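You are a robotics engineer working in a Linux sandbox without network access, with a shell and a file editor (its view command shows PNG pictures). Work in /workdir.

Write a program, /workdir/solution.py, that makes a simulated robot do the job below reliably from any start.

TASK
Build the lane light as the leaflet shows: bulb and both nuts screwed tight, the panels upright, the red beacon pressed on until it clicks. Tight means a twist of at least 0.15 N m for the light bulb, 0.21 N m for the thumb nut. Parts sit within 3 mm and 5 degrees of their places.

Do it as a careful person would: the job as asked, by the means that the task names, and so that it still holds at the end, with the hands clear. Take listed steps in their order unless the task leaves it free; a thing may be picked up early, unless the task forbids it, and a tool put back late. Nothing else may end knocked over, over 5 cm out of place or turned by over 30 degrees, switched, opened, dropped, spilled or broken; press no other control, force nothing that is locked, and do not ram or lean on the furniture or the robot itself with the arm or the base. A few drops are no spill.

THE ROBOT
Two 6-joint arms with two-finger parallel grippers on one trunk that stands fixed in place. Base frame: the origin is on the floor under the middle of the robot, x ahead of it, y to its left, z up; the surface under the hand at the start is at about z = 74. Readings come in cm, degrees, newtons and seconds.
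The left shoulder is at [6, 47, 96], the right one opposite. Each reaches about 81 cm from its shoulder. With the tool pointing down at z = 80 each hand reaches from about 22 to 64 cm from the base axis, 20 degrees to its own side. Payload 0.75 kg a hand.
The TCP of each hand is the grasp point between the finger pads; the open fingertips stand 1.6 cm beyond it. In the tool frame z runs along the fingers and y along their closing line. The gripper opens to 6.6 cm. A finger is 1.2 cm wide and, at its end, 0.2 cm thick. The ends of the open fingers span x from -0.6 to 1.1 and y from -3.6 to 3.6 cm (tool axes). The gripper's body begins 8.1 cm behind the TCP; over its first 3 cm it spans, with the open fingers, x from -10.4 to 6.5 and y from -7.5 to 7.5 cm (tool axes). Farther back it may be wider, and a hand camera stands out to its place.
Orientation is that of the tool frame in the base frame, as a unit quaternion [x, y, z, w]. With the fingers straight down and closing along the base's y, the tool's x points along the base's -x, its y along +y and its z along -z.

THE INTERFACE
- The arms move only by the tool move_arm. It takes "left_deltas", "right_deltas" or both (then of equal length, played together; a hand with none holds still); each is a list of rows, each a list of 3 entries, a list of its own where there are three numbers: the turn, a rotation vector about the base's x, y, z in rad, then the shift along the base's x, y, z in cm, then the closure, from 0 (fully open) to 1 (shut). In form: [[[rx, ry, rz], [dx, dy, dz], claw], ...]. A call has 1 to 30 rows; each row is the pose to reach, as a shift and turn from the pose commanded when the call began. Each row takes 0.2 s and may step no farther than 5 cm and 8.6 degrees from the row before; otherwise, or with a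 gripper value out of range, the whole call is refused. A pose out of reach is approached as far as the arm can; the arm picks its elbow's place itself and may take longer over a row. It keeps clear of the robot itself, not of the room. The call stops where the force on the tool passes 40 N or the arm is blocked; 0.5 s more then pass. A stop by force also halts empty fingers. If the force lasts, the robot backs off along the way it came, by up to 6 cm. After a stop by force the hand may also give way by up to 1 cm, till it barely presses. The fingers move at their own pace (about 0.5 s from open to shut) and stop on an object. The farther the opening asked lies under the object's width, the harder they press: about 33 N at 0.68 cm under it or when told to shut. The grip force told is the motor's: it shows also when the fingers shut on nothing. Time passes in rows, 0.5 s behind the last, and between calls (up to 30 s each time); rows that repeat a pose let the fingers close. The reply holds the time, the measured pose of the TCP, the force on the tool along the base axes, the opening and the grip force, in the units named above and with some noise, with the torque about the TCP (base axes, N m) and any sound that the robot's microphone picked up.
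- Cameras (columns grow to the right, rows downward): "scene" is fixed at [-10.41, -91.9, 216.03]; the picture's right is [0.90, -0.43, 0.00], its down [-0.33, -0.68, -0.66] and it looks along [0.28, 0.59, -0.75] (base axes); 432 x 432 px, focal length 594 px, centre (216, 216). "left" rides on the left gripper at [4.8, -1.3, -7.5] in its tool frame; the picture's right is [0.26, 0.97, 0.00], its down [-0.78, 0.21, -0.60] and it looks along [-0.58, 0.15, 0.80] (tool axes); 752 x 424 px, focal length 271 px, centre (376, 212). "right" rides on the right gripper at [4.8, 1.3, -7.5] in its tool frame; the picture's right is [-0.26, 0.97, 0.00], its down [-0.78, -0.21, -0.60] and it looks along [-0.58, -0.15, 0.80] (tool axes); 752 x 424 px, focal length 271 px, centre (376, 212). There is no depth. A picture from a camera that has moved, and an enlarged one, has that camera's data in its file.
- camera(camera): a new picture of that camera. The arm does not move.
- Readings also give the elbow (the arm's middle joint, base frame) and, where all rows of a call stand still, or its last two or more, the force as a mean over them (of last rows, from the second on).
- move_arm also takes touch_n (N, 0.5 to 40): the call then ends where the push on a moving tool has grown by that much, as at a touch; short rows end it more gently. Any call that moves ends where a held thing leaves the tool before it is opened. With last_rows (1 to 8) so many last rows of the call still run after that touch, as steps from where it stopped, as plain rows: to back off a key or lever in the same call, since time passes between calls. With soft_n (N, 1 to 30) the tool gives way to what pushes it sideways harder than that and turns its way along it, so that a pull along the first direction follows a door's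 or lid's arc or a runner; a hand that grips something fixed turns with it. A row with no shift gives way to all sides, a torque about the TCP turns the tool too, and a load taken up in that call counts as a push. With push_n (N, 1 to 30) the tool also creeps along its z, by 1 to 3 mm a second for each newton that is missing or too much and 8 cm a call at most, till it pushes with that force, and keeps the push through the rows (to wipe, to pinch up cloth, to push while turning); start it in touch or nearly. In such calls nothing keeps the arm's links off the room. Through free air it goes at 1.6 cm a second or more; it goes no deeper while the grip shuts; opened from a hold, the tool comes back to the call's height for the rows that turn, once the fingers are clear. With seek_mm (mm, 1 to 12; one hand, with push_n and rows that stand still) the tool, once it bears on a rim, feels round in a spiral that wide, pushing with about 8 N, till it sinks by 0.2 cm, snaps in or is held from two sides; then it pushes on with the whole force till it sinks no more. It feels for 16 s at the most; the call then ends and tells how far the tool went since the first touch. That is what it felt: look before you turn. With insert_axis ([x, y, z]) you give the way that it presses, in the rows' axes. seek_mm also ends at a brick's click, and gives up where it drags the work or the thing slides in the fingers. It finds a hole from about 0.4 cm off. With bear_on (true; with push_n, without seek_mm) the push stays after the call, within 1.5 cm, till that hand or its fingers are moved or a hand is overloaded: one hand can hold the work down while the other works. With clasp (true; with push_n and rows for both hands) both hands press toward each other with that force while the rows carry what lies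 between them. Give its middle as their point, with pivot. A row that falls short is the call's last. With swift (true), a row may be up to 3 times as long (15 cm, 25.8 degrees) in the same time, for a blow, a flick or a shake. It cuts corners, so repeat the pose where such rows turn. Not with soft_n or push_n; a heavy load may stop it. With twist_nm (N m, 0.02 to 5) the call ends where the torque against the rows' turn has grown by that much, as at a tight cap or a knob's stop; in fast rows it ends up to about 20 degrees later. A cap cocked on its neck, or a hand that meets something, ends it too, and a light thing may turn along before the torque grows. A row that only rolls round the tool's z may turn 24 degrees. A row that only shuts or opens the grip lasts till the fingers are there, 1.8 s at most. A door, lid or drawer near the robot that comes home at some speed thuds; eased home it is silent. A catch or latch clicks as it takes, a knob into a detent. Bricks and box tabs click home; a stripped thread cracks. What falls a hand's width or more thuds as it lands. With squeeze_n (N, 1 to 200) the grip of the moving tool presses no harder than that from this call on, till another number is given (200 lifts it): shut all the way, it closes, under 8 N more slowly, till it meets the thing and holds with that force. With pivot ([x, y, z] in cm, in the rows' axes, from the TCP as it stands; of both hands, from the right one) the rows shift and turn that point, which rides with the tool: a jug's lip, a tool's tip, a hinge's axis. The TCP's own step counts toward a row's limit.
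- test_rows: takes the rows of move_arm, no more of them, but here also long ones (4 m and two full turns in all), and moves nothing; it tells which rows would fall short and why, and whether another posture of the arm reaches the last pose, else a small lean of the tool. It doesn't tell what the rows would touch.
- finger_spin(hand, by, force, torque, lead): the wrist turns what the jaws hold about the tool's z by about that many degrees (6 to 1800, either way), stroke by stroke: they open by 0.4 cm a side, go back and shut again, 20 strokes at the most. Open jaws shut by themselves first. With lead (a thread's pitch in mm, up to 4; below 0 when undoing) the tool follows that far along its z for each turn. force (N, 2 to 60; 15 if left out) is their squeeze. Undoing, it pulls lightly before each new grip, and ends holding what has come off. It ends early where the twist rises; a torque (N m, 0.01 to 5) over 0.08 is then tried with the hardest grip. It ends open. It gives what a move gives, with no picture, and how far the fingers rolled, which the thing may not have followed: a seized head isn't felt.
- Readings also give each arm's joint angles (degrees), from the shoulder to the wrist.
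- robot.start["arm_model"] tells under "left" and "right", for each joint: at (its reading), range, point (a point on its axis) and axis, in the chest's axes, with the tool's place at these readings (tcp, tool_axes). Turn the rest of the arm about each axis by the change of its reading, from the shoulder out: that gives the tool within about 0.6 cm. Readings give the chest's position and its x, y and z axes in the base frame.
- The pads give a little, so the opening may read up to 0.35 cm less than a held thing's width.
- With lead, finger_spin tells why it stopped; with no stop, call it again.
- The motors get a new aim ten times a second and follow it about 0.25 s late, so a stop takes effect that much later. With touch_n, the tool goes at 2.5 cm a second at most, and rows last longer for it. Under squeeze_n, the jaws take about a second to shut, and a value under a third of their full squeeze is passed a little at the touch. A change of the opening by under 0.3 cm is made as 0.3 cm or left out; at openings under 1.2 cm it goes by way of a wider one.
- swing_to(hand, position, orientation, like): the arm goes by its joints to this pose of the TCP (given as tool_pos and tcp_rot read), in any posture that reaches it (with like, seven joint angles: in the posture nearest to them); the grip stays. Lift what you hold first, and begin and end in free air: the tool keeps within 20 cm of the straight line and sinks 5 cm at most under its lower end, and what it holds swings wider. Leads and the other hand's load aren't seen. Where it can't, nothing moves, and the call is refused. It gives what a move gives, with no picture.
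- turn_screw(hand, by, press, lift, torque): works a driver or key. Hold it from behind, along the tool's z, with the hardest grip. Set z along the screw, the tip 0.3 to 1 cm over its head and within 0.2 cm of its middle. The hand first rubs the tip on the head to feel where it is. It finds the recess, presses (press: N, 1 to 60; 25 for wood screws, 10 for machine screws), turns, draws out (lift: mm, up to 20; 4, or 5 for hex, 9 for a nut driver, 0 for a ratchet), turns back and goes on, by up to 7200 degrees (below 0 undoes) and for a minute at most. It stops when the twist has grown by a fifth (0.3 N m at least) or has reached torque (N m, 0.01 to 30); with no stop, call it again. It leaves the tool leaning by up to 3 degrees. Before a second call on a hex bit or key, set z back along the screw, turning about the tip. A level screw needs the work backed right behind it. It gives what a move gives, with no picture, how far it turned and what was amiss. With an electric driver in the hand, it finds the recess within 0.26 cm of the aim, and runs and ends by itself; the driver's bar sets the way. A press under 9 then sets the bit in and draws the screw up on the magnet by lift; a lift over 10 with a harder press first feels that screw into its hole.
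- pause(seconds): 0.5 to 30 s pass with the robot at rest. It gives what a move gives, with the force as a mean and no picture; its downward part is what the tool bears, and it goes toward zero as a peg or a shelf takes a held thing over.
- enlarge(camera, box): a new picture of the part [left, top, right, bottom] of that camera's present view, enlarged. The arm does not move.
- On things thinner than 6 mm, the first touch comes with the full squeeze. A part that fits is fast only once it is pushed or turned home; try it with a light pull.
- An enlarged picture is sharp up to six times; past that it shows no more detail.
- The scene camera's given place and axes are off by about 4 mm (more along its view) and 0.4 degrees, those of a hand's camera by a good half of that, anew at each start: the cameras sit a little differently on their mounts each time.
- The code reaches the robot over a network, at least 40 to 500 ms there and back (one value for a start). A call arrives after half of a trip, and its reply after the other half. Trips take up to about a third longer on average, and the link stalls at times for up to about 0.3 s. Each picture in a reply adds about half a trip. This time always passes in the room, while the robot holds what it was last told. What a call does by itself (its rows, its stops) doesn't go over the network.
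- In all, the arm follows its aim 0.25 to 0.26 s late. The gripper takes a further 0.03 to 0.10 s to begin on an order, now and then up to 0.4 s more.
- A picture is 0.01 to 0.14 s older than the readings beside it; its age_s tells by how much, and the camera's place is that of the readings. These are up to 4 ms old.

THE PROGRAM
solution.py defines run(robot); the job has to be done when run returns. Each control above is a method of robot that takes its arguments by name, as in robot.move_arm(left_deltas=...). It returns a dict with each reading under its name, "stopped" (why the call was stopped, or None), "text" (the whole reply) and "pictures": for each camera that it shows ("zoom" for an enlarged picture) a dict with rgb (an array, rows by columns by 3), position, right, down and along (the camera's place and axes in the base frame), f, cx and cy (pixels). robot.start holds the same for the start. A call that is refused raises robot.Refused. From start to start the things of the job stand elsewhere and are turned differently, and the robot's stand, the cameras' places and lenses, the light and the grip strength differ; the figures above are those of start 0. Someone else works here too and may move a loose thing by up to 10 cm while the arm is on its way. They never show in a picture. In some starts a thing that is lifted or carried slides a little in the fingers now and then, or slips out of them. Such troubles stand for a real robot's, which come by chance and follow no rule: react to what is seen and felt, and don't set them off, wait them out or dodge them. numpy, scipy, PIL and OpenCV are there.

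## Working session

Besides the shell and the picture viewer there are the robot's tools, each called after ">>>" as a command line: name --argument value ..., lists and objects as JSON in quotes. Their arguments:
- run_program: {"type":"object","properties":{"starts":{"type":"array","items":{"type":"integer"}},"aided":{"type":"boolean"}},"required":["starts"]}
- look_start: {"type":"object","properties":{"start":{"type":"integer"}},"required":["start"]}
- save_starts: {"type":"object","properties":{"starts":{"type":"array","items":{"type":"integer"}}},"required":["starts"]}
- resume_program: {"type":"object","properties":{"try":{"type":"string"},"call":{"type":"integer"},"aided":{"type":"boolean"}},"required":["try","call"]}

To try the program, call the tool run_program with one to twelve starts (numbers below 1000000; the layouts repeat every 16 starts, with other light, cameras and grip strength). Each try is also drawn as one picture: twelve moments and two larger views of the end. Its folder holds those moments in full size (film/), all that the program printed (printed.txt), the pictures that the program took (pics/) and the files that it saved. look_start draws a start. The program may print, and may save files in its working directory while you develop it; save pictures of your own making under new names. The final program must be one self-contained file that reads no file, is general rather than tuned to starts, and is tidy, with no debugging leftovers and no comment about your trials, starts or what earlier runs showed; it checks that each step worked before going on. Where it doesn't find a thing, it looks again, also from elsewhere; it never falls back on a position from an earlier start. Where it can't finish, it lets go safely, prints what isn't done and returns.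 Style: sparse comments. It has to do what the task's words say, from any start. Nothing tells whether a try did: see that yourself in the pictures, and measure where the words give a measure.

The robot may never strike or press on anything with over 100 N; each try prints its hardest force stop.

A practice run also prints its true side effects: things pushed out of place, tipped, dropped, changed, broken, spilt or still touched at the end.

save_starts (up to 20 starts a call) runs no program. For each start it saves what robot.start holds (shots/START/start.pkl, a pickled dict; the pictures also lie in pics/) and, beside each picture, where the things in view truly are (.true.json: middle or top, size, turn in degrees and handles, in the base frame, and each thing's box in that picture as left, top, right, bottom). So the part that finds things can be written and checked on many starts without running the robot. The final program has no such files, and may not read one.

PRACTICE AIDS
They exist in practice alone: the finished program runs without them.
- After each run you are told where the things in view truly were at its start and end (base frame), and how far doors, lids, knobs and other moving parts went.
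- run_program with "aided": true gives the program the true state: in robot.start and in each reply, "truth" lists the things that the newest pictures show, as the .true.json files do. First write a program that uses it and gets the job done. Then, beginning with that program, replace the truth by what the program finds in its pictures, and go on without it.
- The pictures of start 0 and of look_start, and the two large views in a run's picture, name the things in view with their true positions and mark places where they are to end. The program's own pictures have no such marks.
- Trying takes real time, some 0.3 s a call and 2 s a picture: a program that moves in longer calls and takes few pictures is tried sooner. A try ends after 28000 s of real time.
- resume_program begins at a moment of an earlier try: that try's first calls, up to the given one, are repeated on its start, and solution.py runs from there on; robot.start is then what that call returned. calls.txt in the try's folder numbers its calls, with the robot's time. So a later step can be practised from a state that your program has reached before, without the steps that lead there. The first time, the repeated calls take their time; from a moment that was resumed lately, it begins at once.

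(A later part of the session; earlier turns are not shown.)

```bash
cd /workdir && wc -l src/*.py tools/* && ls runs
```

```text
  112 src/a_geom.py
  141 src/b_shape.py
   90 src/c_parts.py
  215 src/d_vision.py
   76 src/e_kin.py
   83 src/f_belief.py
  134 src/g_arm.py
  153 src/h_sight.py
  182 src/i_plan.py
   73 src/j_job.py
   36 tools/base0.py
    7 tools/build.py
   64 tools/dev.py
   20 tools/dv.py
    2 tools/mk.sh
   13 tools/mont.py
    6 tools/mounts.pkl
   22 tools/ortho.py
   30 tools/pf.py
   47 tools/rp.py
   53 tools/t2.py
   49 tools/t3.py
   32 tools/t4.py
   23 tools/v.py
   26 tools/xb.py
 1689 total
002_start3
003_start3
004_start0
004_start1
004_start10
004_start11
004_start2
004_start3
004_start4
004_start5
004_start6
004_start7
004_start8
004_start9
005_start7
006_start2
006_start3
006_start4
007_start13
007_start4
008_start0
008_start15
```

```bash
cd /workdir && cat src/a_geom.py src/b_shape.py src/c_parts.py
```

```text
import copy
import functools
import itertools

import cv2
import numpy as np
from scipy.spatial import ConvexHull
from scipy.spatial.transform import Rotation

TABLE = 74.0
UP = np.array([0.0, 0.0, 1.0])
DOWN = np.diag([-1.0, 1.0, -1.0])
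rad, deg, norm = np.radians, np.degrees, np.linalg.norm


# ---------------------------------------------------------------- geometry

def unit(v):
    v = np.asarray(v, float)
    return v / np.maximum(norm(v, axis=-1, keepdims=True), 1e-12)


def rot(v):
    return cv2.Rodrigues(np.asarray(v, float).reshape(3))[0]


def rotvec(R):
    return Rotation.from_matrix(R).as_rotvec()


def rot_x(degrees):
    return rot([rad(degrees), 0, 0])


def rot_y(degrees):
    return rot([0, rad(degrees), 0])


def rot_z(degrees):
    return rot([0, 0, rad(degrees)])


def pose(p=(0, 0, 0), R=None):
    T = np.eye(4)
    T[:3, 3] = p
    if R is not None:
        T[:3, :3] = R
    return T


def flat(x, y, yaw=0.0, z=TABLE):
    return pose((x, y, z), rot_z(yaw))


def inv(T):
    return pose(-T[:3, :3].T @ T[:3, 3], T[:3, :3].T)


def apply(T, P):
    return np.asarray(P, float) @ T[:3, :3].T + T[:3, 3]


def shifted(T, d):
    return pose(T[:3, 3] + d, T[:3, :3])


def raised(T, h):
    return shifted(T, UP * h)


def turned(T, v, about):
    R = rot(v)
    return pose(about + R @ (T[:3, 3] - about), R @ T[:3, :3])


def nudged(T, x):
    return pose(T[:3, 3] + x[:3], rot(x[3:6]) @ T[:3, :3])


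def between(A, B):
    """Shift and turn, in the outer axes, that take pose A to pose B."""
    return np.r_[B[:3, 3] - A[:3, 3], rotvec(B[:3, :3] @ A[:3, :3].T)]


def yaw_of(T):
    return deg(np.arctan2(T[1, 0] - T[0, 1], T[0, 0] + T[1, 1]))


def lean_of(T):
    return deg(np.arccos(np.clip(T[2, 2], -1, 1)))


def wrap(a, period=360.0):
    return (a + period / 2) % period - period / 2


def skew(v):
    return np.array([[0, -v[2], v[1]], [v[2], 0, -v[0]], [-v[1], v[0], 0]])


def lever(d):
    """Carries a small shift and turn over to a point that lies d farther on."""
    return np.block([[np.eye(3), -skew(d)], [np.zeros((3, 3)), np.eye(3)]])


def twice(R):
    return np.kron(np.eye(2), R)


def spread(shift, turn):
    """Covariance of a pose from standard deviations in cm and degrees."""
    return np.diag(np.r_[np.ones(3) * shift, np.ones(3) * rad(turn)] ** 2)
from a_geom import *


# ---------------------------------------------------------------- shapes

NOTHING, BLUE, GREEN, RED, BRASS, WOOD, WHITE, METAL, DARK, FINGER = range(10)


class Shape:
    """A part made of boxes, turned profiles, balls and convex hulls, in its own frame."""

    def __init__(self, boxes=(), turned=(), balls=(), hulls=(), vague=None):
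        self.lo = np.array([b[0] for b in boxes], float).reshape(-1, 3)
        self.hi = np.array([b[1] for b in boxes], float).reshape(-1, 3)
        self.box_paint = np.array([b[2] for b in boxes], int)
        self.bands = np.array([(*xy, *a[:2], *b[:2], b[2]) for xy, profile in turned
                               for a, b in zip(profile, profile[1:])], float).reshape(-1, 7)
        self.balls = balls
        self.hulls = [(ConvexHull(corners), paint) for corners, paint in hulls]
        self.vague = vague
        ends = list(zip(self.lo, self.hi))
        for (x, y), profile in turned:
            r, z = max(p[0] for p in profile), [p[1] for p in profile]
            ends.append(((x - r, y - r, min(z)), (x + r, y + r, max(z))))
        ends += [(np.array(c) - r, np.array(c) + r) for c, r, _ in balls]
        ends += [(hull.min_bound, hull.max_bound) for hull, _ in self.hulls]
        ends = np.array(ends, float)
        self.middles, self.halves = ends.mean(1), (ends[:, 1] - ends[:, 0]) / 2
        self.corners = np.array(list(itertools.product(*zip(ends.min((0, 1)), ends.max((0, 1))))))
        self.middle = self.corners.mean(0)
        self.radius = norm(self.corners[0] - self.middle)

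    def cast(self, eye, rays):
        """Distance to, and paint of, the first surface that each ray meets."""
        depths, paints = [np.full((len(rays), 1), 1e4)], [[NOTHING]]
        rays = np.where(np.abs(rays) < 1e-9, 1e-9, rays)
        if len(self.lo):
            a, b = (self.lo - eye) / rays[:, None], (self.hi - eye) / rays[:, None]
            near, far = np.minimum(a, b).max(2), np.maximum(a, b).min(2)
            depths.append(np.where((near < far) & (near > 0), near, np.inf))
            paints.append(self.box_paint)
        if len(self.bands):
            x, y, r0, z0, r1, z1, paint = self.bands.T
            ex, ey, (dx, dy, dz) = eye[0] - x, eye[1] - y, rays.T[:, :, None]
            level = np.abs(z1 - z0) < 1e-6
            t = (z0 - eye[2]) / dz
            ring = (np.hypot(ex + t * dx, ey + t * dy) - r0) / np.where(level, r1 - r0, 1)
            best = np.where(level & (ring >= 0) & (ring <= 1) & (t > 0), t, np.inf)
            height = np.where(level, 1, z1 - z0)
            slope = (r1 - r0) / height
            r_eye = r0 + slope * (eye[2] - z0)
            a = dx * dx + dy * dy - (slope * dz) ** 2 + 1e-12
            b = ex * dx + ey * dy - r_eye * slope * dz
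            disc = b * b - a * (ex * ex + ey * ey - r_eye ** 2)
            for sign in (-1, 1):
                t = (-b + sign * np.sqrt(np.maximum(disc, 0))) / a
                part = (eye[2] + t * dz - z0) / height
                best = np.where(~level & (disc > 0) & (part >= 0) & (part <= 1) & (t > 0) & (t < best), t, best)
            depths.append(best)
            paints.append(paint)
        for centre, radius, paint in self.balls:
            b = rays @ (np.array(centre) - eye)
            disc = b * b - norm(np.array(centre) - eye) ** 2 + radius ** 2
            depths.append(np.where((disc > 0) & (b > 0), b - np.sqrt(np.abs(disc)), np.inf)[:, None])
            paints.append([paint])
        for hull, paint in self.hulls:
            rate = rays @ hull.equations[:, :3].T + 1e-12
            t = -(hull.equations @ np.r_[eye, 1]) / rate
            near, far = np.where(rate < 0, t, -np.inf).max(1), np.where(rate > 0, t, np.inf).min(1)
            depths.append(np.where((near < far) & (near > 0), near, np.inf)[:, None])
            paints.append([paint])
        depths = np.hstack(depths)
        return depths.min(1), np.concatenate(paints).astype(int)[depths.argmin(1)]

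    def outline(self, eye, step):
        """Points and tangents of all edges and contours, `step` radians apart as seen from eye."""
        points, tangents = [], []

        def line(a, b):
            n = int(np.clip(norm(unit(a - eye) - unit(b - eye)) / step, 2, 90))
            points.append(a + np.outer((np.arange(n) + 0.5) / n, b - a))
            tangents.append(np.tile(unit(b - a), (n, 1)))

        def circle(centre, radius, e1, e2):
            n = int(np.clip(6.3 * radius / norm(centre - eye) / step, 14, 120))
            angle = (np.arange(n)[:, None] + 0.3) * 2 * np.pi / n
            points.append(centre + radius * (np.cos(angle) * e1 + np.sin(angle) * e2))
            tangents.append(np.cos(angle) * e2 - np.sin(angle) * e1)

        for ends in zip(self.lo, self.hi):
            for axis, i, j in itertools.product(range(3), (0, 1), (0, 1)):
                a = ends[0].copy()
                a[axis - 1], a[axis - 2] = ends[i][axis - 1], ends[j][axis - 2]
                b = a.copy()
                b[axis] = ends[1][axis]
                line(a, b)
        for hull, _ in self.hulls:
            facing = hull.equations @ np.r_[eye, 1] > 0
            for face, corner in zip(*np.nonzero(facing[:, None] & ~facing[hull.neighbors])):
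                line(*hull.points[np.delete(hull.simplices[face], corner)])
        rims = {(x, y, r, z) for x, y, r0, z0, r1, z1, _ in self.bands for r, z in ((r0, z0), (r1, z1)) if r > 0}
        for x, y, r, z in sorted(rims):
            circle(np.array([x, y, z]), r, *np.eye(3)[:2])
        for x, y, r0, z0, r1, z1, _ in self.bands:
            if abs(z1 - z0) > 0.25:
                r_eye = r0 + (r1 - r0) * (eye[2] - z0) / (z1 - z0)
                off = np.hypot(eye[0] - x, eye[1] - y)
                for side in (-1, 1) if abs(r_eye) < off else ():
                    angle = np.arctan2(eye[1] - y, eye[0] - x) + side * np.arccos(r_eye / off)
                    c, s = np.cos(angle), np.sin(angle)
                    line(np.array([x + r0 * c, y + r0 * s, z0]), np.array([x + r1 * c, y + r1 * s, z1]))
        for centre, radius, _ in self.balls:
            sight = np.array(centre) - eye
            k = radius ** 2 / (sight @ sight)
            e1 = unit(np.cross(sight, [0.31, 0.57, 0.76]))
            circle(centre - k * sight, radius * np.sqrt(1 - k), e1, np.cross(unit(sight), e1))
        points, tangents = np.vstack(points), np.vstack(tangents)
        keep = ~self.vague(points) if self.vague else slice(None)
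        return points[keep], tangents[keep]


def solids(bodies):
    """Centres, axes and half sizes of the boxes round (shape, pose) pairs."""
    return (np.vstack([apply(T, shape.middles) for shape, T in bodies]),
            np.vstack([np.tile(T[:3, :3].T, (len(shape.middles), 1, 1)) for shape, T in bodies]),
            np.vstack([shape.halves for shape, T in bodies]))


def clearance(a, b, enough=4.0):
    """Least gap between two sets of boxes, by their separating axes."""
    offset = b[0] - a[0][:, None]
    outside = np.maximum(np.abs(np.einsum("mkx,nmx->nmk", b[1], offset)) - b[2], 0)
    i, j = np.nonzero(norm(outside, axis=2) < norm(a[2], axis=1)[:, None] + enough)
    if not len(i):
        return enough
    axes = np.hstack([a[1][i], b[1][j], np.cross(a[1][i][:, :, None], b[1][j][:, None]).reshape(-1, 9, 3)])
    gaps = np.abs(np.einsum("pkx,px->pk", axes, offset[i, j]))
    for boxes, k in ((a, i), (b, j)):
        gaps -= (np.abs(axes @ boxes[1][k].transpose(0, 2, 1)) * boxes[2][k][:, None]).sum(2)
    length = norm(axes, axis=2)
    return min(enough, np.where(length > 1e-3, gaps / (length + 1e-9), -1e3).max(1).min())
from b_shape import *


# ---------------------------------------------------------------- the kit and the robot

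PLATE, POST_TOP, STUD_TOP, SOCKET_TOP = 1.0, 11.14, 12.5, 2.49
ROOF_TOP = POST_TOP + 0.4
PANEL_HEIGHT = 10.9
STUDS = [(-5.5, 8.5), (5.5, -8.5)]
SLOTS = [-6.75, -2.25, 2.25, 6.75]
GLOBE = 5.55
JAWS = 6.6
TIP = np.array([0.35, 0.0, 1.63])


def slab(half_x, half_y, bottom, top, paint, x=0.0, y=0.0):
    return (x - half_x, y - half_y, bottom), (x + half_x, y + half_y, top), paint


def chamfered(P):
    on_top = (P[:, 2] > POST_TOP - 0.3) & (P[:, 2] < POST_TOP + 0.01)
    return on_top & (np.abs(P[:, 0]) < 6) & (np.abs(P[:, 1]) < 9) | (P[:, 2] < -0.55)


class Kind:
    """A sort of part: its shape, its look, how it rests on the table and where it is gripped."""

    def __init__(self, name, shape, paint, period, patch=(0, 0, 0, 0), rest=pose(), width=0.0, grip=0.0, depth=0.0):
        self.name, self.shape, self.paint, self.period, self.rest = name, shape, paint, period, rest
        self.anchor, self.size = np.array(patch[:3], float), patch[3]
        self.width, self.grip, self.depth = width, grip, depth

    def resting(self, x, y, yaw):
        return flat(x, y, yaw) @ self.rest


def panel(name, half, paint):
    shape = Shape([slab(half, 0.2, 0, PANEL_HEIGHT, paint)])
    return Kind(name, shape, paint, 180, width=0.4, grip=PANEL_HEIGHT - 1.3, depth=1.0)


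LAMP = Kind("base", Shape(
    [slab(6.27, 9.28, -PLATE, 0, BLUE)] +
    [slab(1.01, 1.01, 0, POST_TOP, BLUE, x, y) for x in (-5.26, 5.26) for y in (-8.27, 8.27)],
    [((0, 0), [(1.98, 0), (1.98, SOCKET_TOP, WHITE), (1.355, SOCKET_TOP, WHITE), (1.355, 0.4, DARK), (0, 0.4, DARK)])] +
    [(xy, [(0.28, POST_TOP), (0.28, STUD_TOP, METAL), (0, STUD_TOP, METAL)]) for xy in STUDS],
    vague=chamfered), BLUE, 180, (0, 0, 1, 8), pose(UP * PLATE))
ROOF = Kind("roof", Shape(
    [slab(6.7, 9.7, 0, 0.42, BLUE)],
    [((0, 0), [(1.745, 0.42), (1.745, 2.15, WHITE), (1.545, 2.35, WHITE), (0, 2.35, WHITE)])] +
    [(xy, [(0.355, 0.425), (0, 0.425, DARK)]) for xy in STUDS]), BLUE, 180, (0, 0, 0.4, 7.5), width=3.5, grip=1.5, depth=0.7)
BULB = Kind("bulb", Shape(
    turned=[((0, 0), [(0, -GLOBE), (0.85, -GLOBE, METAL), (1.29, -5.09, METAL), (1.29, -3.3, METAL), (1.31, -3.29, WHITE),
                      (1.425, -2.35, WHITE), (1.875, -1.25, WHITE)])],
    balls=[((0, 0, 0), 2.25, WHITE)]), WHITE, 0, (0, 0, 0, 2.25), pose(UP * 2.25, rot_y(79)), width=4.5, depth=0.8)
NUT = Kind("thumb nut", Shape(
    turned=[((0, 0), [(0.32, 0.4), (1.38, 0.4, BRASS), (1.38, 1.5, BRASS), (0.32, 1.5, BRASS), (0.32, 0.4, DARK)])]),
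    BRASS, 0, (0, 0, 1, 1.3), width=2.75, grip=1.05, depth=0.55)
BEACON = Kind("beacon", Shape(
    turned=[((0, 0), [(2.4, 0), (2.4, 2.75, RED), (2.3, 3.25, RED), (2.1, 3.75, RED), (1.68, 4.38, RED), (0.95, 4.78, RED),
                      (0, 4.9, RED)])]), RED, 0, (0, 0, 2.3, 2.4), width=4.8, grip=1.9, depth=0.9)
HOLDER = Kind("bulb holder", Shape(
    [slab(3, 3, 0, 0.3, WOOD)],
    [((0, 0), [(2.4, 0.3), (2.4, 1.98, WOOD), (1.4, 1.98, WOOD), (1.4, 0.31, DARK), (0, 0.31, DARK)])]), WOOD, 90, (0, 0, 0.8, 3))
SIDE, NUMBER = panel("side panel", 4.65, GREEN), panel("number panel", 7.65, WHITE)
PANELS = [SIDE, SIDE, NUMBER, NUMBER]
RACK = Kind("panel rack", Shape([slab(6, 8.75, 0, 2, METAL)]), GREEN, 360)
FULL_RACK = Kind("panel rack", Shape(
    [slab(6, 8.75, 0, 2, METAL)] +
    [slab(kind.shape.halves[0, 0], 0.25, 2, 11.4, kind.paint, y=y - 0.28) for kind, y in zip(PANELS, SLOTS)]), GREEN, 360, (0, -4.8, 6.7, 4.5))

WRIST = Shape([((-3, -7.5, -11.5), (3, 7.5, -8.1), FINGER), ((-10.4, -3, -14), (-3, 3, -8.1), FINGER),
               ((2.5, -3.5, -12), (6.8, 3.5, -7.5), FINGER), ((-3.5, -4, -23), (3.5, 4, -11.5), FINGER)])
LINK = Shape([slab(3.5, 3.8, -3, 33, FINGER)])


def finger_boxes(gap):
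    steps = [(1.63, 0.9, -0.35, 1.0, 0.45), (0.9, -0.3, -0.8, 1.25, 1.0), (-0.3, -2, -1.4, 1.6, 1.8), (-2, -8.1, -2.2, 2.8, 2.6)]
    return Shape([((x0, min(ys), z0), (x1, max(ys), z1), FINGER) for z1, z0, x0, x1, thick in steps
                  for ys in ((gap / 2, gap / 2 + thick), (-gap / 2, -gap / 2 - thick))])


def finger_hulls(gap, paint=FINGER, grow=0.0):
    inner, outer = 0.53 - grow / 2, 2.56 + grow
    tip = [(x, y, TIP[2] + grow) for x in (0.87 + grow, -0.13 - grow) for y in (-grow / 2, 0.16 + grow)]
    tip += [(x, y, -3.7) for x in (1.91 + grow, -2.05 - grow) for y in (inner, outer)]
    knuckle = [(x + grow * np.sign(x), y, z) for y in (inner, outer)
               for x, z in ((1.85, -3.6), (2.5, -4.8), (2.8, -5.4), (2.4, -8), (-2.2, -8), (-1.6, -3.6))]
    return Shape(hulls=[((np.array(c) + [0, gap / 2, 0]) * [1, side, 1], paint) for c in (tip, knuckle) for side in (-1, 1)],
                 vague=lambda P: P[:, 2] < -2.2)
```

```bash
cd /workdir && cat src/d_vision.py src/e_kin.py src/f_belief.py
```

```text
from c_parts import *


# ---------------------------------------------------------------- pictures

GAMMA = 2.2
BLEED = 0.28
HUES = {BLUE: 0, GREEN: 1, RED: 2, BRASS: 3, WOOD: 3, DARK: 4}


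def hues(rgb):
    """How blue, green, red, yellow and dark each white-balanced colour is."""
    r, g, b = np.moveaxis(rgb, -1, 0)
    return np.stack([(b - np.maximum(r, 0.8 * g)) / (b + r + 14), (g - np.maximum(r, 0.9 * b)) / (g + r + 14),
                     (r - np.maximum(g, b)) / (r + g + 14), (0.5 * (r + g) - b) / (0.5 * (r + g) + b + 14),
                     -0.6 * np.log(r + g + b + 30)], -1)


def painted(rgb, paint):
    blue, green, red, yellow, dark = np.moveaxis(hues(rgb), -1, 0)
    return {BLUE: blue > 0.2, GREEN: green > 0.1, RED: (red > 0.25) & (rgb[..., 1] < 1.5 * rgb[..., 2] + 10),
            BRASS: (yellow > 0.24) & (red < 0.2), WOOD: (yellow > 0.12) & (yellow < 0.4) & (red > 0.05) & (red < 0.25),
            WHITE: (np.ptp(rgb, axis=-1) < 0.25 * rgb.mean(-1)) & (rgb.mean(-1) > 60)}[paint]


def balance(rgb):
    """Channel gains that make the table a neutral grey."""
    pixels = rgb[::3, ::3].reshape(-1, 3).astype(float) + 1
    light = pixels.mean(1)
    plain = (np.ptp(pixels, axis=1) < 0.3 * light) & (light > 0.55 * np.percentile(light, 90))
    grey = np.median(pixels[plain] if plain.sum() > 50 else pixels, axis=0)
    return grey.mean() / grey


class Picture:
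    def __init__(self, data, gains):
        rgb = data["rgb"] * gains
        rgb *= 140 / (np.percentile(rgb[::3, ::3].max(2), 80) + 1)
        self.linear = cv2.GaussianBlur((rgb / 128).astype(np.float32) ** GAMMA, (0, 0), 0.7)
        self.f, self.centre = float(data["f"]), np.array([data["cx"], data["cy"]], float)
        self.size = np.array(self.linear.shape[1::-1])
        axes = np.array([data["right"], data["down"], data["along"]], float).T
        self.told = pose(data["position"], Rotation.from_matrix(axes).as_matrix())

    def shrunk(self, k):
        small, k = copy.copy(self), int(max(1, k))
        small.f, small.centre, small.size = self.f / k, self.centre / k, self.size // k
        small.linear = cv2.resize(self.linear[:small.size[1] * k, :small.size[0] * k], small.size.tolist(),
                                  interpolation=cv2.INTER_AREA)
        return small

    def pixel(self, P):
        return self.centre + self.f * P[..., :2] / np.maximum(P[..., 2:], 0.1)

    def ray(self, uv):
        xy = (np.asarray(uv, float) - self.centre) / self.f
        return unit(np.concatenate([xy, np.ones_like(xy[..., :1])], -1))

    def within(self, uv, margin=0):
        return ((uv > margin) & (uv < self.size - margin)).all(-1)

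    def colour(self, uv):
        grid = (uv - 0.5).astype(np.float32).reshape(len(uv), -1, 2)
        linear = cv2.remap(self.linear, grid, None, cv2.INTER_LINEAR, borderMode=cv2.BORDER_REPLICATE)
        return 128 * linear.reshape(uv.shape[:-1] + (3,)) ** (1 / GAMMA)

    @property
    def rgb(self):
        return 128 * self.linear ** (1 / GAMMA)


def cast(bodies, rays):
    """First hit of camera rays among (shape, pose in the camera) pairs: distance, paint, index."""
    depth, paint, owner = np.full(len(rays), 1e4), np.full(len(rays), NOTHING), np.full(len(rays), -1)
    for n, (shape, T) in enumerate(bodies):
        middle = apply(T, shape.middle)
        near = np.nonzero(middle @ middle - np.maximum(rays @ middle, 0) ** 2 < shape.radius ** 2)[0]
        if len(near):
            d, p = shape.cast(inv(T)[:3, 3], rays[near] @ T[:3, :3])
            first = d < depth[near]
            depth[near[first]], paint[near[first]], owner[near[first]] = d[first], p[first], n
    return depth, paint, owner


class Edges:
    """The edges of one part that a picture should show, with the paints on their two sides."""

    def __init__(self, picture, shape, T, others=(), spacing=5.0, clear=3.0):
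        self.picture = picture
        points, tangents = shape.outline(inv(T)[:3, 3], spacing / picture.f)
        P = apply(T, points)
        uv = picture.pixel(P)
        along = picture.pixel(apply(T, points + 0.01 * tangents)) - uv
        keep = picture.within(uv, 4) & (P[:, 2] > 2) & (norm(along, axis=1) > 0.0012 * picture.f / norm(P, axis=1))
        points, P, uv, normal = points[keep], P[keep], uv[keep], unit(along[keep])[:, ::-1] * [1, -1]
        bodies = [(shape, T), *others]
        sides = np.array([-clear, -0.3, 0.3, clear])
        probes = picture.ray(uv + sides[:, None, None] * normal).reshape(-1, 3)
        depth, paint, owner = (a.reshape(4, -1) for a in cast(bodies, probes))
        far = norm(P, axis=1)
        own = ((owner[1:3] == 0) & (depth[1:3] < far + 1.5)).any(0)
        keep = own & (paint[1] != paint[2]) & (paint[0] != paint[3]) & (paint != FINGER).all(0)
        keep &= cast(bodies, unit(P))[0] > far - 0.25
        self.points, self.normal, self.paints = points[keep], normal[keep], paint[1:3, keep].T
        self.wanted = np.zeros((len(self.points), 5))
        for paint, channel in HUES.items():
            self.wanted[:, channel] += 1.0 * (self.paints[:, 1] == paint) - (self.paints[:, 0] == paint)
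        self.tinted = np.abs(self.wanted).sum(1) > 0

    def strength(self, uv, offsets):
        """How well the picture shows each edge (0 to 1) when it is moved by these pixel offsets."""
        at = uv[:, None] + offsets
        a, b = (self.picture.colour(at + s * self.normal[:, None]) for s in (-2.5, 2.5))
        tint = np.einsum("nok,nk->no", hues(b) - hues(a), self.wanted) / 0.35
        light = np.abs(np.log((b.sum(-1) + 30) / (a.sum(-1) + 30))) / 0.2
        return np.where(self.tinted[:, None], np.clip(tint, 0, 1), 0.6 * np.clip(light, 0, 1)) * self.picture.within(at)

    def search(self, T, reach):
        """The three likeliest places of each edge along its normal, and their weights."""
        self.uv = self.picture.pixel(apply(T, self.points))
        steps = np.arange(-int(reach) - 4, int(reach) + 5.0)
        profile = self.picture.colour(self.uv[:, None] + steps[:, None] * self.normal[:, None])
        linear = (profile / 128) ** GAMMA
        slope = norm(linear[:, 2:] - linear[:, :-2], axis=2)
        left, mid, right = slope[:, 1:-3], slope[:, 2:-2], slope[:, 3:-1]
        tint = hues(profile)
        tint = np.einsum("nok,nk->no", tint[:, 6:] + tint[:, 5:-1] - tint[:, :-6] - tint[:, 1:-5], self.wanted) / 2
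        light = norm(profile[:, 4:-2] - profile[:, 2:-4], axis=2) / (norm(profile[:, 3:-3], axis=2) + 25)
        score = np.where(self.tinted[:, None], np.clip((tint - 0.1) / 0.25, 0, 1) * np.clip(light / 0.06, 0, 1),
                         0.7 * np.clip((light - 0.022) / 0.06, 0, 1))
        score = score * (mid >= left) * (mid > right) * (1 + 0.05 * light)
        offset = steps[3:-3] + np.clip(0.5 * (left - right) / np.minimum(left + right - 2 * mid, -1e-6), -0.5, 0.5)
        offset -= BLEED * self.wanted[:, :4].sum(1, keepdims=True)
        best = np.argsort(-score, axis=1)[:, :3]
        self.found, self.score = np.take_along_axis(offset, best, 1), np.take_along_axis(score, best, 1)

    def misfit(self, T, scale):
        """Residuals in pixels, robust weights, and the Jacobian for a nudge of T."""
        P = apply(T, self.points)
        error = ((self.picture.pixel(P) - self.uv) * self.normal).sum(1)[:, None] - self.found
        weight = self.score / (1 + (error / scale) ** 2) ** 2
        pick = np.arange(len(P)), weight.argmax(1)
        grad = np.c_[self.normal, -(self.normal * P[:, :2]).sum(1) / P[:, 2]] * self.picture.f / P[:, 2:]
        return error[pick], weight[pick], np.c_[grad, np.cross(P - T[:3, 3], grad)]


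class Fit:
    def __init__(self, T, info=np.zeros((6, 6)), count=0, shown=0, surprise=0.0):
        self.T, self.info, self.count, self.shown, self.surprise = T, info, count, shown, surprise
        self.share, self.merit = count / max(shown, 1), count - 0.5 * shown - 0.3 * surprise
        self.good, self.evidence = self.share > 0.6 and count >= 14 and surprise < 40, None


def fit(picture, shape, T, mean, prior, others, reaches):
    """Pose of a part in the camera, starting from T; `prior` is the information matrix about `mean`."""
    for reach in reaches:
        edges = Edges(picture, shape, T, others, spacing=7.0 if reach > 5 else 5.0)
        if len(edges.points) < 5:
            return Fit(T)
        edges.search(T, reach)
        for shrink in (0.7, 0.55, 0.45, 0.4, 0.4):
            error, weight, J = edges.misfit(T, reach * shrink)
            weight = weight / (0.6 * reach) ** 2
            info = (J.T * weight) @ J
            T = nudged(T, -np.linalg.solve(info + prior, (J.T * weight) @ error + prior @ between(mean, T)))
    good, offset = (np.abs(error) < 1.3) & (weight > 0.01), between(mean, T)
    return Fit(T, info, int(good.sum()), len(good), offset @ prior @ offset)


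def slide(picture, shape, T, others, reach, tries=3):
    """Scores and pixel offsets, of up to `reach`, at which the part's edges match best."""
    edges = Edges(picture, shape, T, others, spacing=8.0)
    if len(edges.points) < 6:
        return []
    grid = np.arange(-(reach // 2), reach // 2 + 1) * 2.0
    offsets = np.stack(np.meshgrid(grid, grid), -1).reshape(-1, 2)
    score, found = edges.strength(picture.pixel(apply(T, edges.points)), offsets).mean(0), []
    for _ in range(tries):
        if score.max() > 0:
            found.append((score.max(), offsets[score.argmax()]))
            score[norm(offsets - found[-1][1], axis=1) < 5] = -1
    return found


def locate(picture, shape, T, S, others):
    """The best fit of a part that is expected at T with covariance S, from several beginnings."""
    middle, prior = apply(T, shape.middle), np.linalg.inv(S)
    far = norm(middle)
    across = np.eye(3) - np.outer(middle, middle) / far ** 2
    doubt = max(np.trace(across @ (L @ S @ L.T)[:3, :3]) for L in map(lever, shape.corners @ T[:3, :3].T)) ** 0.5
    reach, starts = 2.5 * doubt * picture.f / far, [T]
    if reach > 7:
        small = picture.shrunk(min(reach / 14, picture.f * shape.radius / far / 30))
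        uv = small.pixel(middle)
        for _, offset in slide(small, shape, T, others, min(reach * small.f / picture.f, 50)):
            starts.append(turned(T, np.cross(small.ray(uv), small.ray(uv + offset)), np.zeros(3)))
        starts = [fit(small, shape, start, T, prior, others, (9, 5)).T for start in starts]
    best = max((fit(picture, shape, start, T, prior, others, (6, 4, 2.5)) for start in starts), key=lambda f: f.merit)
    rng = np.random.default_rng(0)
    for _ in range(10):
        if not 0.3 < best.share < 0.93:
            break
        jolt = np.linalg.cholesky(np.linalg.inv(prior / 2 + best.info / (5 * best.count))) @ rng.normal(size=6)
        best = max(best, fit(picture, shape, nudged(best.T, jolt), T, prior, others, (10, 6, 4, 2.5)), key=lambda f: f.merit)
    return best


def coated(picture, kind, T, others):
    """The share of a part's visible surface that has its paint."""
    shape = kind.shape
    rays = unit(apply(T, shape.middle) + shape.radius * np.random.default_rng(0).uniform(-1, 1, (1500, 3)))
    _, paint, owner = cast([(shape, T), *others], rays)
    uv = picture.pixel(rays[(owner == 0) & (paint == kind.paint)])
    uv = uv[picture.within(uv)]
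    return painted(picture.colour(uv), kind.paint).mean() if len(uv) else 0.0
from d_vision import *


# ---------------------------------------------------------------- kinematics

JOINTS = [0, 1, 3, 4, 5, 6]
LONGEST = 59.9


class Chain:
    """Forward and inverse kinematics of one arm, with angles in degrees."""

    def __init__(self, model, chest):
        at = np.array(model["at"])[JOINTS]
        self.limits = np.array(model["range"])[JOINTS]
        self.axes = unit(np.array(model["axis"])[JOINTS])
        self.points = np.array(model["point"])[JOINTS] + chest
        self.tool = pose(np.array(model["tcp"]) + chest, Rotation.from_matrix(np.array(model["tool_axes"]).T).as_matrix())
        self.tool, self.axes, self.points = self.frames(-at)
        self.axes = np.round(self.axes)
        self.tool[:3, :3] = np.round(self.tool[:3, :3])
        self.shoulder = self.points[1]
        self.points[:, 1] = self.tool[1, 3] = self.shoulder[1]
        self.points[0, 0] = self.shoulder[0]
        self.points[[3, 5], 0] = self.tool[0, 3] = self.points[4, 0]
        self.upper, self.fore = (self.points[b] - self.points[a] for a, b in ((1, 2), (2, 4)))
        self.hand = norm(self.tool[:3, 3] - self.points[4])

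    def frames(self, q):
        """The tool's pose, and each joint's axis and a point on it."""
        R, p, axes, points = np.eye(3), np.zeros(3), [], []
        for axis, point, angle in zip(self.axes, self.points, rad(q)):
            axes.append(R @ axis)
            points.append(R @ point + p)
            R = R @ rot(axis * angle)
            p = points[-1] - R @ point
        return pose(p, R) @ self.tool, np.array(axes), np.array(points)

    def forward(self, q):
        return self.frames(q)[0]

    def jacobian(self, q, point):
        _, axes, points = self.frames(q)
        return rad(np.hstack([np.cross(axes, point - points), axes]).T)

    def weight(self, q):
        """Gravity's torque on each joint, in N m."""
        T, axes, points = self.frames(q)
        masses = [(points[[1, 2]].mean(0), 0.8, 2), (points[[2, 4]].mean(0), 0.75, 4),
                  (0.55 * points[4] + 0.45 * T[:3, 3] - 0.8 * T[:3, 0], 0.85, 6)]
        return sum(-0.0981 * kg * np.cross(axes, p - points)[:, 2] * (np.arange(6) < n) for p, kg, n in masses)

    def solve(self, T):
        """Elbow-up joint angles for one tool pose or a stack of them, and the degrees left to the nearest limit."""
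        wrist = T[..., :3, 3] - self.hand * T[..., :3, 2] - self.shoulder
        d, a, b = norm(wrist, axis=-1), norm(self.upper), norm(self.fore)
        heading = np.arctan2(wrist[..., 1], wrist[..., 0])
        rise = np.arcsin(wrist[..., 2] / d) + np.arccos(np.clip((a * a + d * d - b * b) / (2 * a * d), -1, 1))
        bend = np.pi - np.arccos(np.clip((a * a + b * b - d * d) / (2 * a * b), -1, 1))
        shoulder = np.arctan2(self.upper[2], self.upper[0]) - rise
        pitch = np.arctan2(self.fore[2], self.fore[0]) - (rise - bend)
        R = Rotation.from_euler("ZY", np.stack([heading, pitch], -1).reshape(-1, 2)).inv().as_matrix()
        R = R.reshape(T[..., :3, :3].shape) @ T[..., :3, :3]
        s = self.axes[0, 2]
        q = deg(np.stack([s * heading, shoulder, pitch - shoulder, s * np.arctan2(R[..., 1, 2], R[..., 0, 2]),
                          np.arccos(np.clip(R[..., 2, 2], -1, 1)), s * np.arctan2(R[..., 2, 1], -R[..., 2, 0])], -1))
        room = np.minimum(q - self.limits[:, 0], self.limits[:, 1] - q).min(-1) - 4
        return q, np.minimum.reduce([room, q[..., 4] - 15, 8 * (LONGEST - d), 3 * (d - 22)])

    def links(self, q):
        T, axes, points = self.frames(q)
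        bodies = [(WRIST, T)]
        for a, b in ((1, 2), (2, 4)):
            z = unit(points[b] - points[a])
            bodies.append((LINK, pose(points[a], np.array([np.cross(axes[1], z), axes[1], z]).T)))
        return bodies
from e_kin import *


# ---------------------------------------------------------------- belief

class Belief:
    """An extended Kalman filter over the errors of all poses, cameras and joint readings."""

    def __init__(self):
        self.P, self.members = np.zeros((0, 0)), []

    def enrol(self, member, covariance):
        n = len(self.P)
        self.P = np.pad(self.P, (0, len(covariance)))
        self.P[n:, n:] = covariance
        self.members.append(member)
        return slice(n, len(self.P))

    def update(self, J, S, offset, info):
        PJ = self.P @ J.T
        step = PJ @ np.linalg.solve(S, offset)
        self.P -= PJ @ np.linalg.solve(np.eye(6) + info @ S, info) @ PJ.T
        self.P = (self.P + self.P.T) / 2
        for member in self.members:
            member.absorb(step[member.slot])


class Body:
    """An uncertain pose, in the base frame or in that of a parent."""

    def __init__(self, belief, parent=None, T=pose(), covariance=np.zeros((6, 6))):
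        self.belief, self.parent, self.T = belief, parent, T
        self.slot = belief.enrol(self, covariance)

    def absorb(self, step):
        self.T = nudged(self.T, step)

    def put(self, parent, T, covariance):
        self.parent, self.T, P = parent, T, self.belief.P
        P[self.slot] = 0
        P[:, self.slot] = 0
        P[self.slot, self.slot] = covariance

    def loosen(self, covariance):
        self.belief.P[self.slot, self.slot] += covariance

    @property
    def pose(self):
        return self.parent.pose @ self.T if self.parent else self.T

    def jacobian(self):
        above = self.parent.pose if self.parent else pose()
        J = np.zeros((6, len(self.belief.P)))
        J[:, self.slot] = twice(above[:3, :3])
        return J + lever(above[:3, :3] @ self.T[:3, 3]) @ self.parent.jacobian() if self.parent else J


def relative(a, b):
    """Pose of b in the frame of a, and its Jacobian for the filter."""
    A, B = a.pose, b.pose
    return inv(A) @ B, twice(A[:3, :3].T) @ (b.jacobian() - lever(B[:3, 3] - A[:3, 3]) @ a.jacobian())


def on_table(shift, yaw):
    return spread([shift, shift, 0.02], [0.15, 0.15, yaw])


class Thing(Body):
    def __init__(self, belief, kind):
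        super().__init__(belief)
        self.kind, self.known, self.fitted = kind, False, False

    def lay(self, T, shift=0.5, yaw=5.0):
        self.put(None, T, on_table(shift, yaw))
        self.known = True


class Eye(Body):
    def __init__(self, belief, name, data, arm=None):
        self.name, self.arm, self.gains = name, arm, balance(data["rgb"])
        self.plain = Picture(data, self.gains)
        self.mount = inv(arm.read) @ self.plain.told if arm else self.plain.told
        super().__init__(belief, arm, self.mount, spread(0.22, 0.22) if arm else spread(0.6, 0.4))
```

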